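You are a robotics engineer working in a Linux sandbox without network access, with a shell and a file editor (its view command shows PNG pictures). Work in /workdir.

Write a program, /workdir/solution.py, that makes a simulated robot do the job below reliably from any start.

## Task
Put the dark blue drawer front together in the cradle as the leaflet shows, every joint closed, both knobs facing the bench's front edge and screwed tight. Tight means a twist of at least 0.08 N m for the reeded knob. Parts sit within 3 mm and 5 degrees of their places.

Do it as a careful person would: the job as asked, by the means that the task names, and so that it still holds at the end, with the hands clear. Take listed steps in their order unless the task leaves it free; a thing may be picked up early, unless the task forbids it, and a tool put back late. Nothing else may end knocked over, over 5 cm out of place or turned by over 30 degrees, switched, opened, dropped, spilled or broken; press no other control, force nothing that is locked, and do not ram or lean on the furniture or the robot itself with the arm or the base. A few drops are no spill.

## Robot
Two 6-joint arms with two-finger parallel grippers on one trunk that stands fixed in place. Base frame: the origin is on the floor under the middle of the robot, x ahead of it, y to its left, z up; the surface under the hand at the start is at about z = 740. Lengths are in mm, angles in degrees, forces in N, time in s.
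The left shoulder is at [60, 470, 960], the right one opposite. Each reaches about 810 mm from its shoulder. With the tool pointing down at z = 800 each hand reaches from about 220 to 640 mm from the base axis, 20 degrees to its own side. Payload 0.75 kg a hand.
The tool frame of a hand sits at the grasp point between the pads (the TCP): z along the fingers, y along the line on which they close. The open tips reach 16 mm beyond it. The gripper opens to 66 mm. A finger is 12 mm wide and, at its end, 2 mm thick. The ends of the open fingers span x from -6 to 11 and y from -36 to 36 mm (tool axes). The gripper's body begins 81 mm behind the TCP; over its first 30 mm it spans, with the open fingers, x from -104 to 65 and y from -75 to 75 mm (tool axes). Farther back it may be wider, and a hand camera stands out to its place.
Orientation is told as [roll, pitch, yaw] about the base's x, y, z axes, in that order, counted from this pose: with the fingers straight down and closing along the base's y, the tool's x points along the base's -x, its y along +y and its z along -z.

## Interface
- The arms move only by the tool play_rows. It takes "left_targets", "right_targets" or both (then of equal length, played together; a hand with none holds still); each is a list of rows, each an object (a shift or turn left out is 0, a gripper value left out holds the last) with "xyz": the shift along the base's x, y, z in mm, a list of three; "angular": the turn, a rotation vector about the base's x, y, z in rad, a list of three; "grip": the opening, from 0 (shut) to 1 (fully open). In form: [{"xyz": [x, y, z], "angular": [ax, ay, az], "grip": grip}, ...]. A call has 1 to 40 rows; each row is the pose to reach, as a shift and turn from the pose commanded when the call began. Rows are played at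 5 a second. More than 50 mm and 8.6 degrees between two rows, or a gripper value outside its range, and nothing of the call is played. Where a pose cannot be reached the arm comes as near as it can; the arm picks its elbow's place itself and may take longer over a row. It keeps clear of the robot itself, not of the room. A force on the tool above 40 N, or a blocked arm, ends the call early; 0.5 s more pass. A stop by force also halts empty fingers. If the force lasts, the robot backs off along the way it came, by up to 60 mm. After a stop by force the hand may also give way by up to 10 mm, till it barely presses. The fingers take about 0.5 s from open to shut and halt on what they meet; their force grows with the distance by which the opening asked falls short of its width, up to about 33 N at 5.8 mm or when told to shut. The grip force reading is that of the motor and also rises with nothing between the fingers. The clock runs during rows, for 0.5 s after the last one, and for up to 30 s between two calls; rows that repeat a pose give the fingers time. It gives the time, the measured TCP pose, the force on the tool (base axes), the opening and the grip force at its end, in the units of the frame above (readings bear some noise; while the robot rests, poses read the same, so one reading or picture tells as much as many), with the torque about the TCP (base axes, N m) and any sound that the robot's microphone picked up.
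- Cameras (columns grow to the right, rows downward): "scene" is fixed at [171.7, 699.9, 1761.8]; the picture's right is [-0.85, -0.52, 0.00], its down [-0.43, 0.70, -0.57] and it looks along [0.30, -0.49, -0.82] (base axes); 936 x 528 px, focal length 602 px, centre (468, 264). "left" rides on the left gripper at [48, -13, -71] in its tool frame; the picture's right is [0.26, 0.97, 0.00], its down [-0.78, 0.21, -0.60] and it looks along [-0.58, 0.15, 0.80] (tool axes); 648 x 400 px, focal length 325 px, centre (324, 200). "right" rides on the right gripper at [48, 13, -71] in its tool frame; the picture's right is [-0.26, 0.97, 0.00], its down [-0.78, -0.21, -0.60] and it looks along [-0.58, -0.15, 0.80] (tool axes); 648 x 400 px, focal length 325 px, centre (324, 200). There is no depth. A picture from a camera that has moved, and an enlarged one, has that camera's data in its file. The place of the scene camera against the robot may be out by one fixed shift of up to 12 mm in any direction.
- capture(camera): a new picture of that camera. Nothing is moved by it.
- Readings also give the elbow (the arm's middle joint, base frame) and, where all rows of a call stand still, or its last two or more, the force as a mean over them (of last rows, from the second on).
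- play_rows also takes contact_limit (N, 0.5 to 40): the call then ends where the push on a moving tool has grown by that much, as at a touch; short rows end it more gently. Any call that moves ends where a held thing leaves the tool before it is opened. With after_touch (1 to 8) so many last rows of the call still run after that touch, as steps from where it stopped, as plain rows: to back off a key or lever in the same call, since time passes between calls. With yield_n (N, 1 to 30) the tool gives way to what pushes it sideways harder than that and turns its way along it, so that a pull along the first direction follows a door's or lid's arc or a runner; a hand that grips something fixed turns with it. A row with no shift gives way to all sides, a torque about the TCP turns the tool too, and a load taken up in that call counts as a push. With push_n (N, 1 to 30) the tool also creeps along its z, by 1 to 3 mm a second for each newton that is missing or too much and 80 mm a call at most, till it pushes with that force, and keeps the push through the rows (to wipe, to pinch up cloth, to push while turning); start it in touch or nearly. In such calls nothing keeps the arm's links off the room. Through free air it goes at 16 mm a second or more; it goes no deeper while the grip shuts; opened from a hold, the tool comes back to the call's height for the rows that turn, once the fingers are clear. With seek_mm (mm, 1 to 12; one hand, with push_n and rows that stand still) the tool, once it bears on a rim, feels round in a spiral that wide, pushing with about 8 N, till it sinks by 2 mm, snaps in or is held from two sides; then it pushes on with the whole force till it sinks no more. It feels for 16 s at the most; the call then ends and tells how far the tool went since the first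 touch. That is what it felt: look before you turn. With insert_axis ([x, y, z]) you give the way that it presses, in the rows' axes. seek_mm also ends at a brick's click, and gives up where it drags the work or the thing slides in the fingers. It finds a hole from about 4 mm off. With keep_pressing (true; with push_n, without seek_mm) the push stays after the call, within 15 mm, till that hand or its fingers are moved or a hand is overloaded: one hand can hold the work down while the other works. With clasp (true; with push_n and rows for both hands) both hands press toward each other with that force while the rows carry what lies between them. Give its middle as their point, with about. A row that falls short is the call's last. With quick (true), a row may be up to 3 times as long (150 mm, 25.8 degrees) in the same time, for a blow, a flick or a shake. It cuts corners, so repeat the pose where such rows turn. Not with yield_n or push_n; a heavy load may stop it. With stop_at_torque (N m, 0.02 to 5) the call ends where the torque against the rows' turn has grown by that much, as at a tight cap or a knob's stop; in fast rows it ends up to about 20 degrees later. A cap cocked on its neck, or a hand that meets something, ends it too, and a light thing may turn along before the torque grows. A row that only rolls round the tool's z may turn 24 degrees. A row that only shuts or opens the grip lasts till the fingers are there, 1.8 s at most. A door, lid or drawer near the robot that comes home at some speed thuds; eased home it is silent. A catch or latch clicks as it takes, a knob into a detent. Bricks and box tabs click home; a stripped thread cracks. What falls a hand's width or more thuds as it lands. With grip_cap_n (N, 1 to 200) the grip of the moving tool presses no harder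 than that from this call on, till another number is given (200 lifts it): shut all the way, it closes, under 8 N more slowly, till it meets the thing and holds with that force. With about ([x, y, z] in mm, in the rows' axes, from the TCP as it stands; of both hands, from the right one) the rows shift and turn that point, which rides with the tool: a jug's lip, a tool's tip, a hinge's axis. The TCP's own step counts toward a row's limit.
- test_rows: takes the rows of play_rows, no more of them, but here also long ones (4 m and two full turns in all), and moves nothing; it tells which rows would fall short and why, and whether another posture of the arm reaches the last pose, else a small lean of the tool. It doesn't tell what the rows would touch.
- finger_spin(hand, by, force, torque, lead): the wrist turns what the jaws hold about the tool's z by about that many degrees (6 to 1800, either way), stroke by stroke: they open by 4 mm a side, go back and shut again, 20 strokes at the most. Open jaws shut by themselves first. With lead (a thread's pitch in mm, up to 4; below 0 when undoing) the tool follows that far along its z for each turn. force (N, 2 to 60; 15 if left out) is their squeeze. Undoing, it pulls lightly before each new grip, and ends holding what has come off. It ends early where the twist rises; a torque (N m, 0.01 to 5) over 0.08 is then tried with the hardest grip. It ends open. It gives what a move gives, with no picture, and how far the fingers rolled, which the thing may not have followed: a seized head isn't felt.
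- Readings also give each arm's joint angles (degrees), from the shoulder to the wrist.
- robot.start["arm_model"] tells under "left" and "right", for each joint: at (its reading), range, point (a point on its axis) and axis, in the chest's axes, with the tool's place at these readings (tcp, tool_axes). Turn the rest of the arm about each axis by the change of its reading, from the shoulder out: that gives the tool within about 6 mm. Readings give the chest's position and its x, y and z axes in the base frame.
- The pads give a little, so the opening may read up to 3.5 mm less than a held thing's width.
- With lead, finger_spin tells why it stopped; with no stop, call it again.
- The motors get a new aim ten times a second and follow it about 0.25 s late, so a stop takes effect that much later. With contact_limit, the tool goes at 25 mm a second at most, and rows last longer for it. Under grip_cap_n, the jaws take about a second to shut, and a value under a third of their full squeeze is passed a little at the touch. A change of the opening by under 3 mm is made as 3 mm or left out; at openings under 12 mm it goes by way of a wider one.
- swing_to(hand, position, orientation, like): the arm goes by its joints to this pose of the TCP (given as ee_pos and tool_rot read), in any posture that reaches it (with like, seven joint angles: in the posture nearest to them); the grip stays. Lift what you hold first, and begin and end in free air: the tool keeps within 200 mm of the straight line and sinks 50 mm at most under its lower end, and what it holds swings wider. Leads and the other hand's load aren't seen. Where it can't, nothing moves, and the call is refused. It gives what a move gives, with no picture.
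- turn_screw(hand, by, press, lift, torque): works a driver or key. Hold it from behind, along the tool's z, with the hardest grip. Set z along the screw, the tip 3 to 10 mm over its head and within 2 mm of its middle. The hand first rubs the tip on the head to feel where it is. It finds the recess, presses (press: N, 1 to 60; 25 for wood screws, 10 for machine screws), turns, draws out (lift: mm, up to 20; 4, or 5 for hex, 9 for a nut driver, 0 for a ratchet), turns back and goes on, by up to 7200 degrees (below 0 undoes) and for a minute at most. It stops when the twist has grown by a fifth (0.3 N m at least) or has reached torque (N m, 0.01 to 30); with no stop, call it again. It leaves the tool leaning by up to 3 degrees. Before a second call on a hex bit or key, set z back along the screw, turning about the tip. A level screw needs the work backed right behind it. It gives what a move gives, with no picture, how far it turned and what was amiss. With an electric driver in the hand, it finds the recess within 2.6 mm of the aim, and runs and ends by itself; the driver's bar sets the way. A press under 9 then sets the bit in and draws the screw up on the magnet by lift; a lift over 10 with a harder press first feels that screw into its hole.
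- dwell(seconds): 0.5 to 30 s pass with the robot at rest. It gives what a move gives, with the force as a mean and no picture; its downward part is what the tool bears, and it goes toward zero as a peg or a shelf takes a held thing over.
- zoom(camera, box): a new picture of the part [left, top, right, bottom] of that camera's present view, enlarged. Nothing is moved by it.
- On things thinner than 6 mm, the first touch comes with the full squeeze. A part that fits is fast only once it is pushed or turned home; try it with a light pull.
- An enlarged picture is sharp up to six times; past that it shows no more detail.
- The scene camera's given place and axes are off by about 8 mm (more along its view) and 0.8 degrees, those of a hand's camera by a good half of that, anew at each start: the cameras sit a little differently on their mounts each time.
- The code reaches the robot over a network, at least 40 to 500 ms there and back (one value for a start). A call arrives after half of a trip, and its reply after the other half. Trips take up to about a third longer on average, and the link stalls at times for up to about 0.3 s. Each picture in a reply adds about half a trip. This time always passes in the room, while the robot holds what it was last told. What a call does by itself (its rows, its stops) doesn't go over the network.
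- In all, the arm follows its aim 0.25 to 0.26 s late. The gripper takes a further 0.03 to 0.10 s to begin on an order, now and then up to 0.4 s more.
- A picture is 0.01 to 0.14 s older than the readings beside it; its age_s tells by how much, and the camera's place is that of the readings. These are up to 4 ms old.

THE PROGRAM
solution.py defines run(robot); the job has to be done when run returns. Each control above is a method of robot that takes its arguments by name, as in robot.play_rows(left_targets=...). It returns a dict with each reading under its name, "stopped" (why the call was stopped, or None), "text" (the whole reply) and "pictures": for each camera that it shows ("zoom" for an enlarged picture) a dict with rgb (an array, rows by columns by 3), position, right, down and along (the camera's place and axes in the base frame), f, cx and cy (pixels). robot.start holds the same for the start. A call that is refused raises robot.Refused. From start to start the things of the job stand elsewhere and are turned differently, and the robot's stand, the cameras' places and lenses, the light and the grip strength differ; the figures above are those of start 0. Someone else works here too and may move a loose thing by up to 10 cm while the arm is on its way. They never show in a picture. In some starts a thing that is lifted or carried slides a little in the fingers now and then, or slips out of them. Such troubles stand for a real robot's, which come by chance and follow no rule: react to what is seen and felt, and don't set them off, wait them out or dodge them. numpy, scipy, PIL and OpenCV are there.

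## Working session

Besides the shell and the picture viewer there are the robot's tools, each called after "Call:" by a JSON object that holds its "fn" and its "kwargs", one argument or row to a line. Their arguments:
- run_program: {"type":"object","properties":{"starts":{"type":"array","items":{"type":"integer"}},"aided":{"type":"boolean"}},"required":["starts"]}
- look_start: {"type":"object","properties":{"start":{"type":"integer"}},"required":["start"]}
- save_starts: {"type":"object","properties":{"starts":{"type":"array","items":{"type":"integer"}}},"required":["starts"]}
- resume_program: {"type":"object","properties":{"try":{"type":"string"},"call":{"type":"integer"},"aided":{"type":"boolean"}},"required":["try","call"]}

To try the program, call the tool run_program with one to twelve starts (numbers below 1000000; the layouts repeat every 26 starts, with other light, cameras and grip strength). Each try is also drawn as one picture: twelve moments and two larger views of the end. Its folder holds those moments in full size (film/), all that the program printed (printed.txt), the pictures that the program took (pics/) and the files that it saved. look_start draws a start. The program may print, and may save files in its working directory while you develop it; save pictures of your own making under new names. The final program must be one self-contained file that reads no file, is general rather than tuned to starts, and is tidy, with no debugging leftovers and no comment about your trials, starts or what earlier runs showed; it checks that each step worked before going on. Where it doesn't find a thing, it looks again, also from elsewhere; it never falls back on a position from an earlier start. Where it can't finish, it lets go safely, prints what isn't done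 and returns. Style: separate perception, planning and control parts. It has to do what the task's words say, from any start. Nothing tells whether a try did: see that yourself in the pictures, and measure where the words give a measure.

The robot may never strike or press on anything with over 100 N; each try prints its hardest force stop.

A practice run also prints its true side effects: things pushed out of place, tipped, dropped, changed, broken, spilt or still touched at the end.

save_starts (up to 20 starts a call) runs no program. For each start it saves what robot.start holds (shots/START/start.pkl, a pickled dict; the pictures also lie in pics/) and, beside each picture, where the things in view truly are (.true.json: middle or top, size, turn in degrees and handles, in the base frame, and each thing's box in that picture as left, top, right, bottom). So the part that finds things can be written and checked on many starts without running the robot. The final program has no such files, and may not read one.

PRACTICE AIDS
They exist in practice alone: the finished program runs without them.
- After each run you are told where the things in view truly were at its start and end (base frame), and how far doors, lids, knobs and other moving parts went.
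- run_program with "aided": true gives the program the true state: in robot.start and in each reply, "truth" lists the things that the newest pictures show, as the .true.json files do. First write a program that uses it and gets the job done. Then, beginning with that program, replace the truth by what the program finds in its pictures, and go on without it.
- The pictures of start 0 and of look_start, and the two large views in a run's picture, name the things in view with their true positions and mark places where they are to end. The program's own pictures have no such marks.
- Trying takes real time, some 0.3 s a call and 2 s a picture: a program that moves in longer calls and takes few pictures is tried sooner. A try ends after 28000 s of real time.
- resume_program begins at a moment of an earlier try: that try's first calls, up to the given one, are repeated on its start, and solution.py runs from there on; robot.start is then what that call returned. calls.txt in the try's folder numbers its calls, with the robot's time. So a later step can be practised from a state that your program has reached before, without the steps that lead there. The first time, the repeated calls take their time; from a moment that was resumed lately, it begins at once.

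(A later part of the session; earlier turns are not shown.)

View /tmp/a.png

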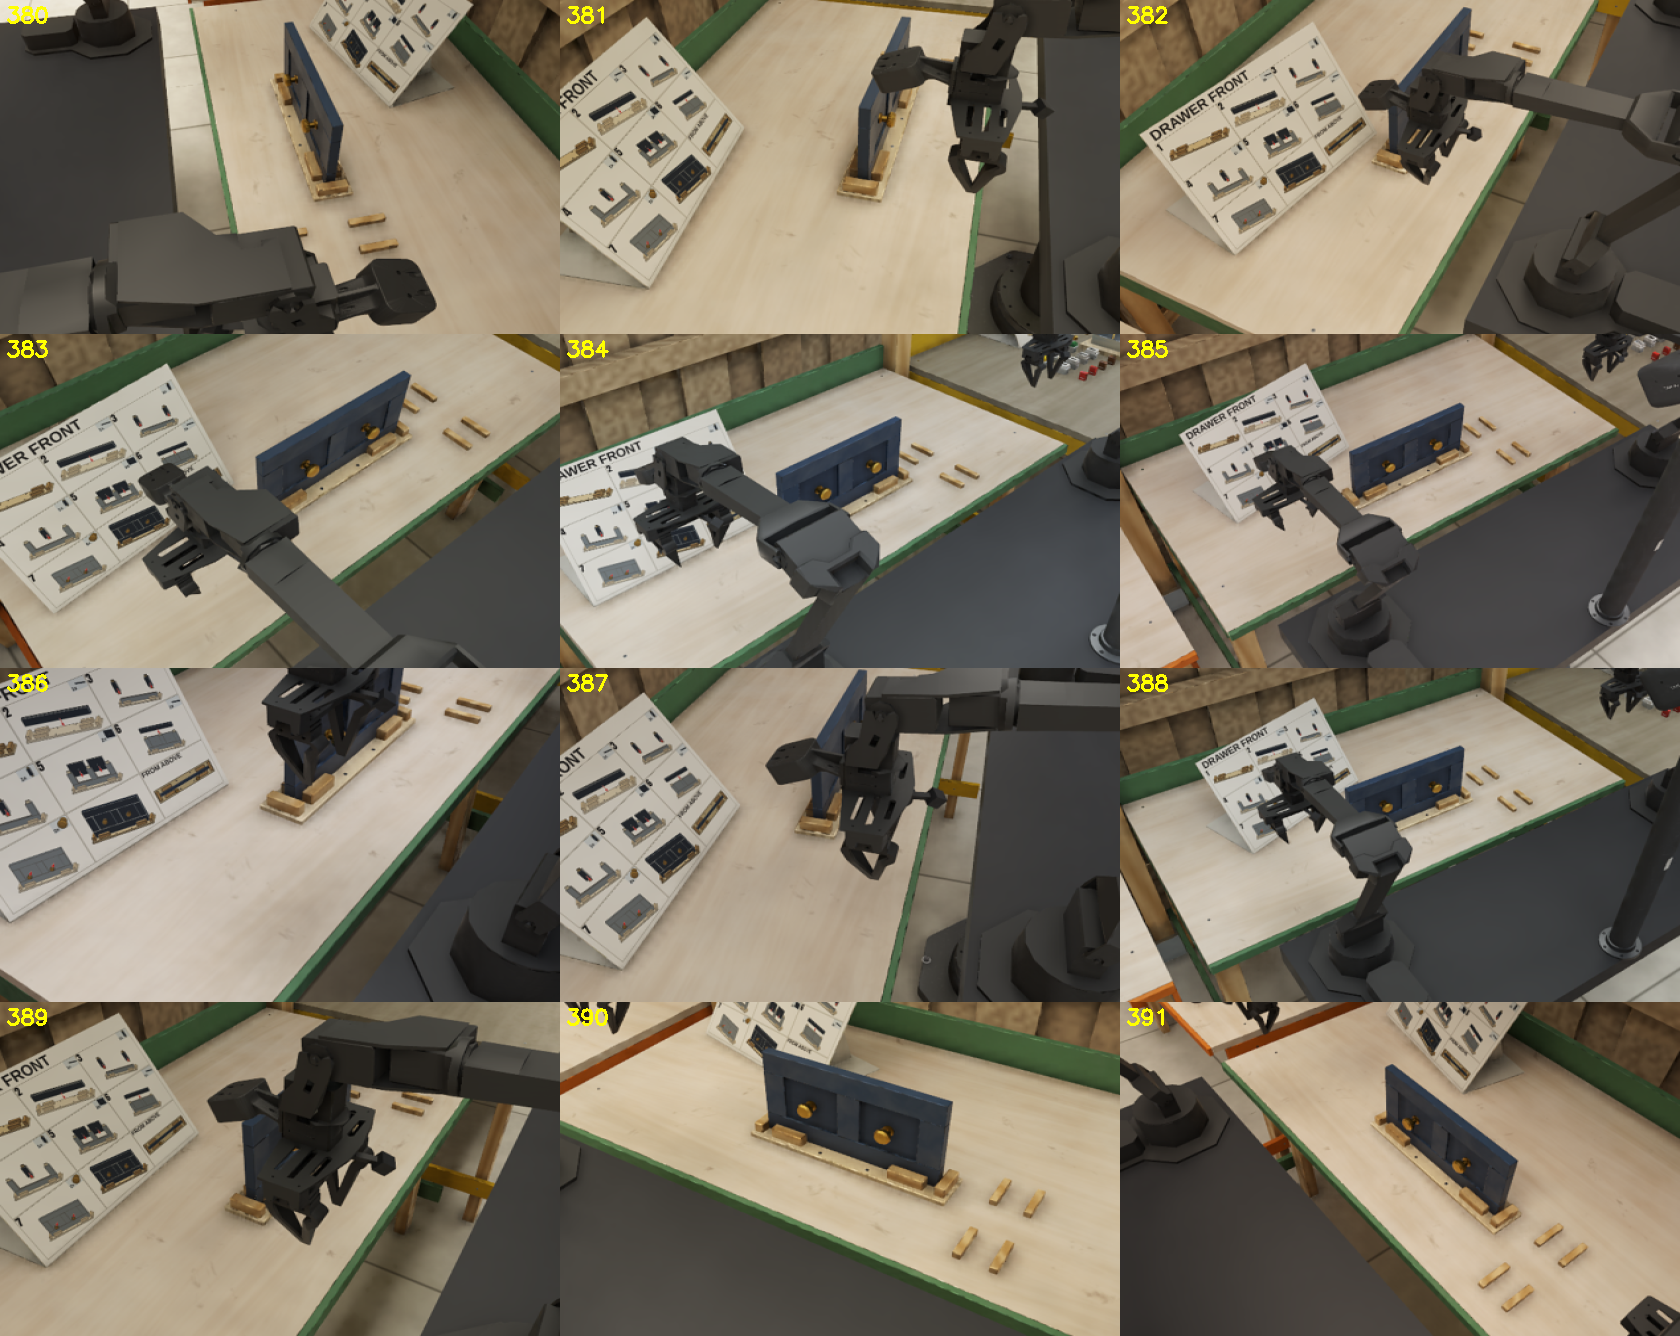

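View /workdir/runs/045_start386/film.png

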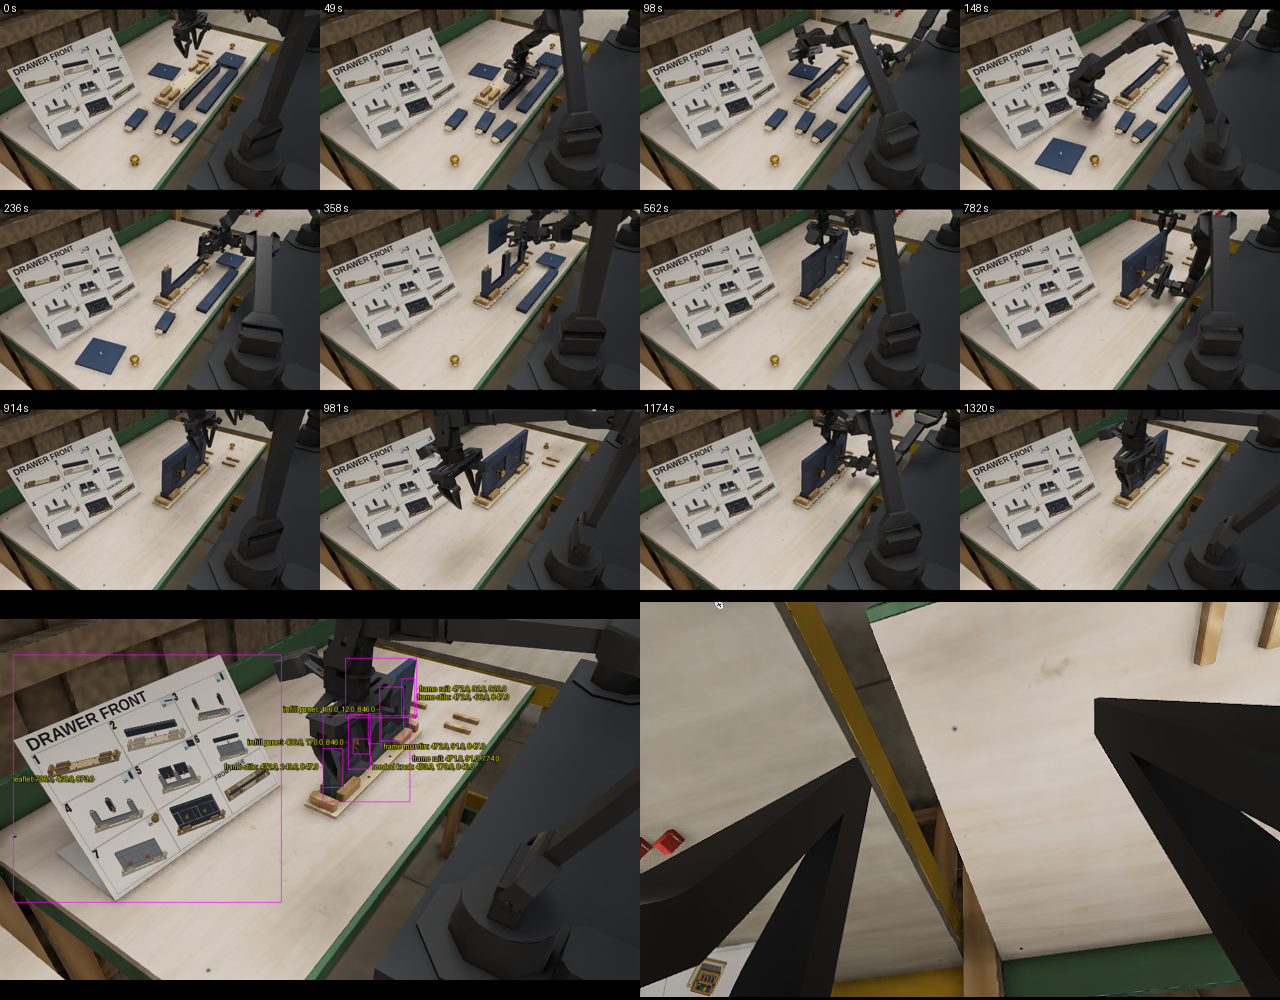

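```bash
cd /workdir && cmp solution.py dev_045/solution_final.py && echo same && python3 -m py_compile solution.py && wc -l solution.py && grep -nE "open\(|pickle|truth|savez|imwrite|\.save\(" solution.py | head
```

```text
same
3407 solution.py
```

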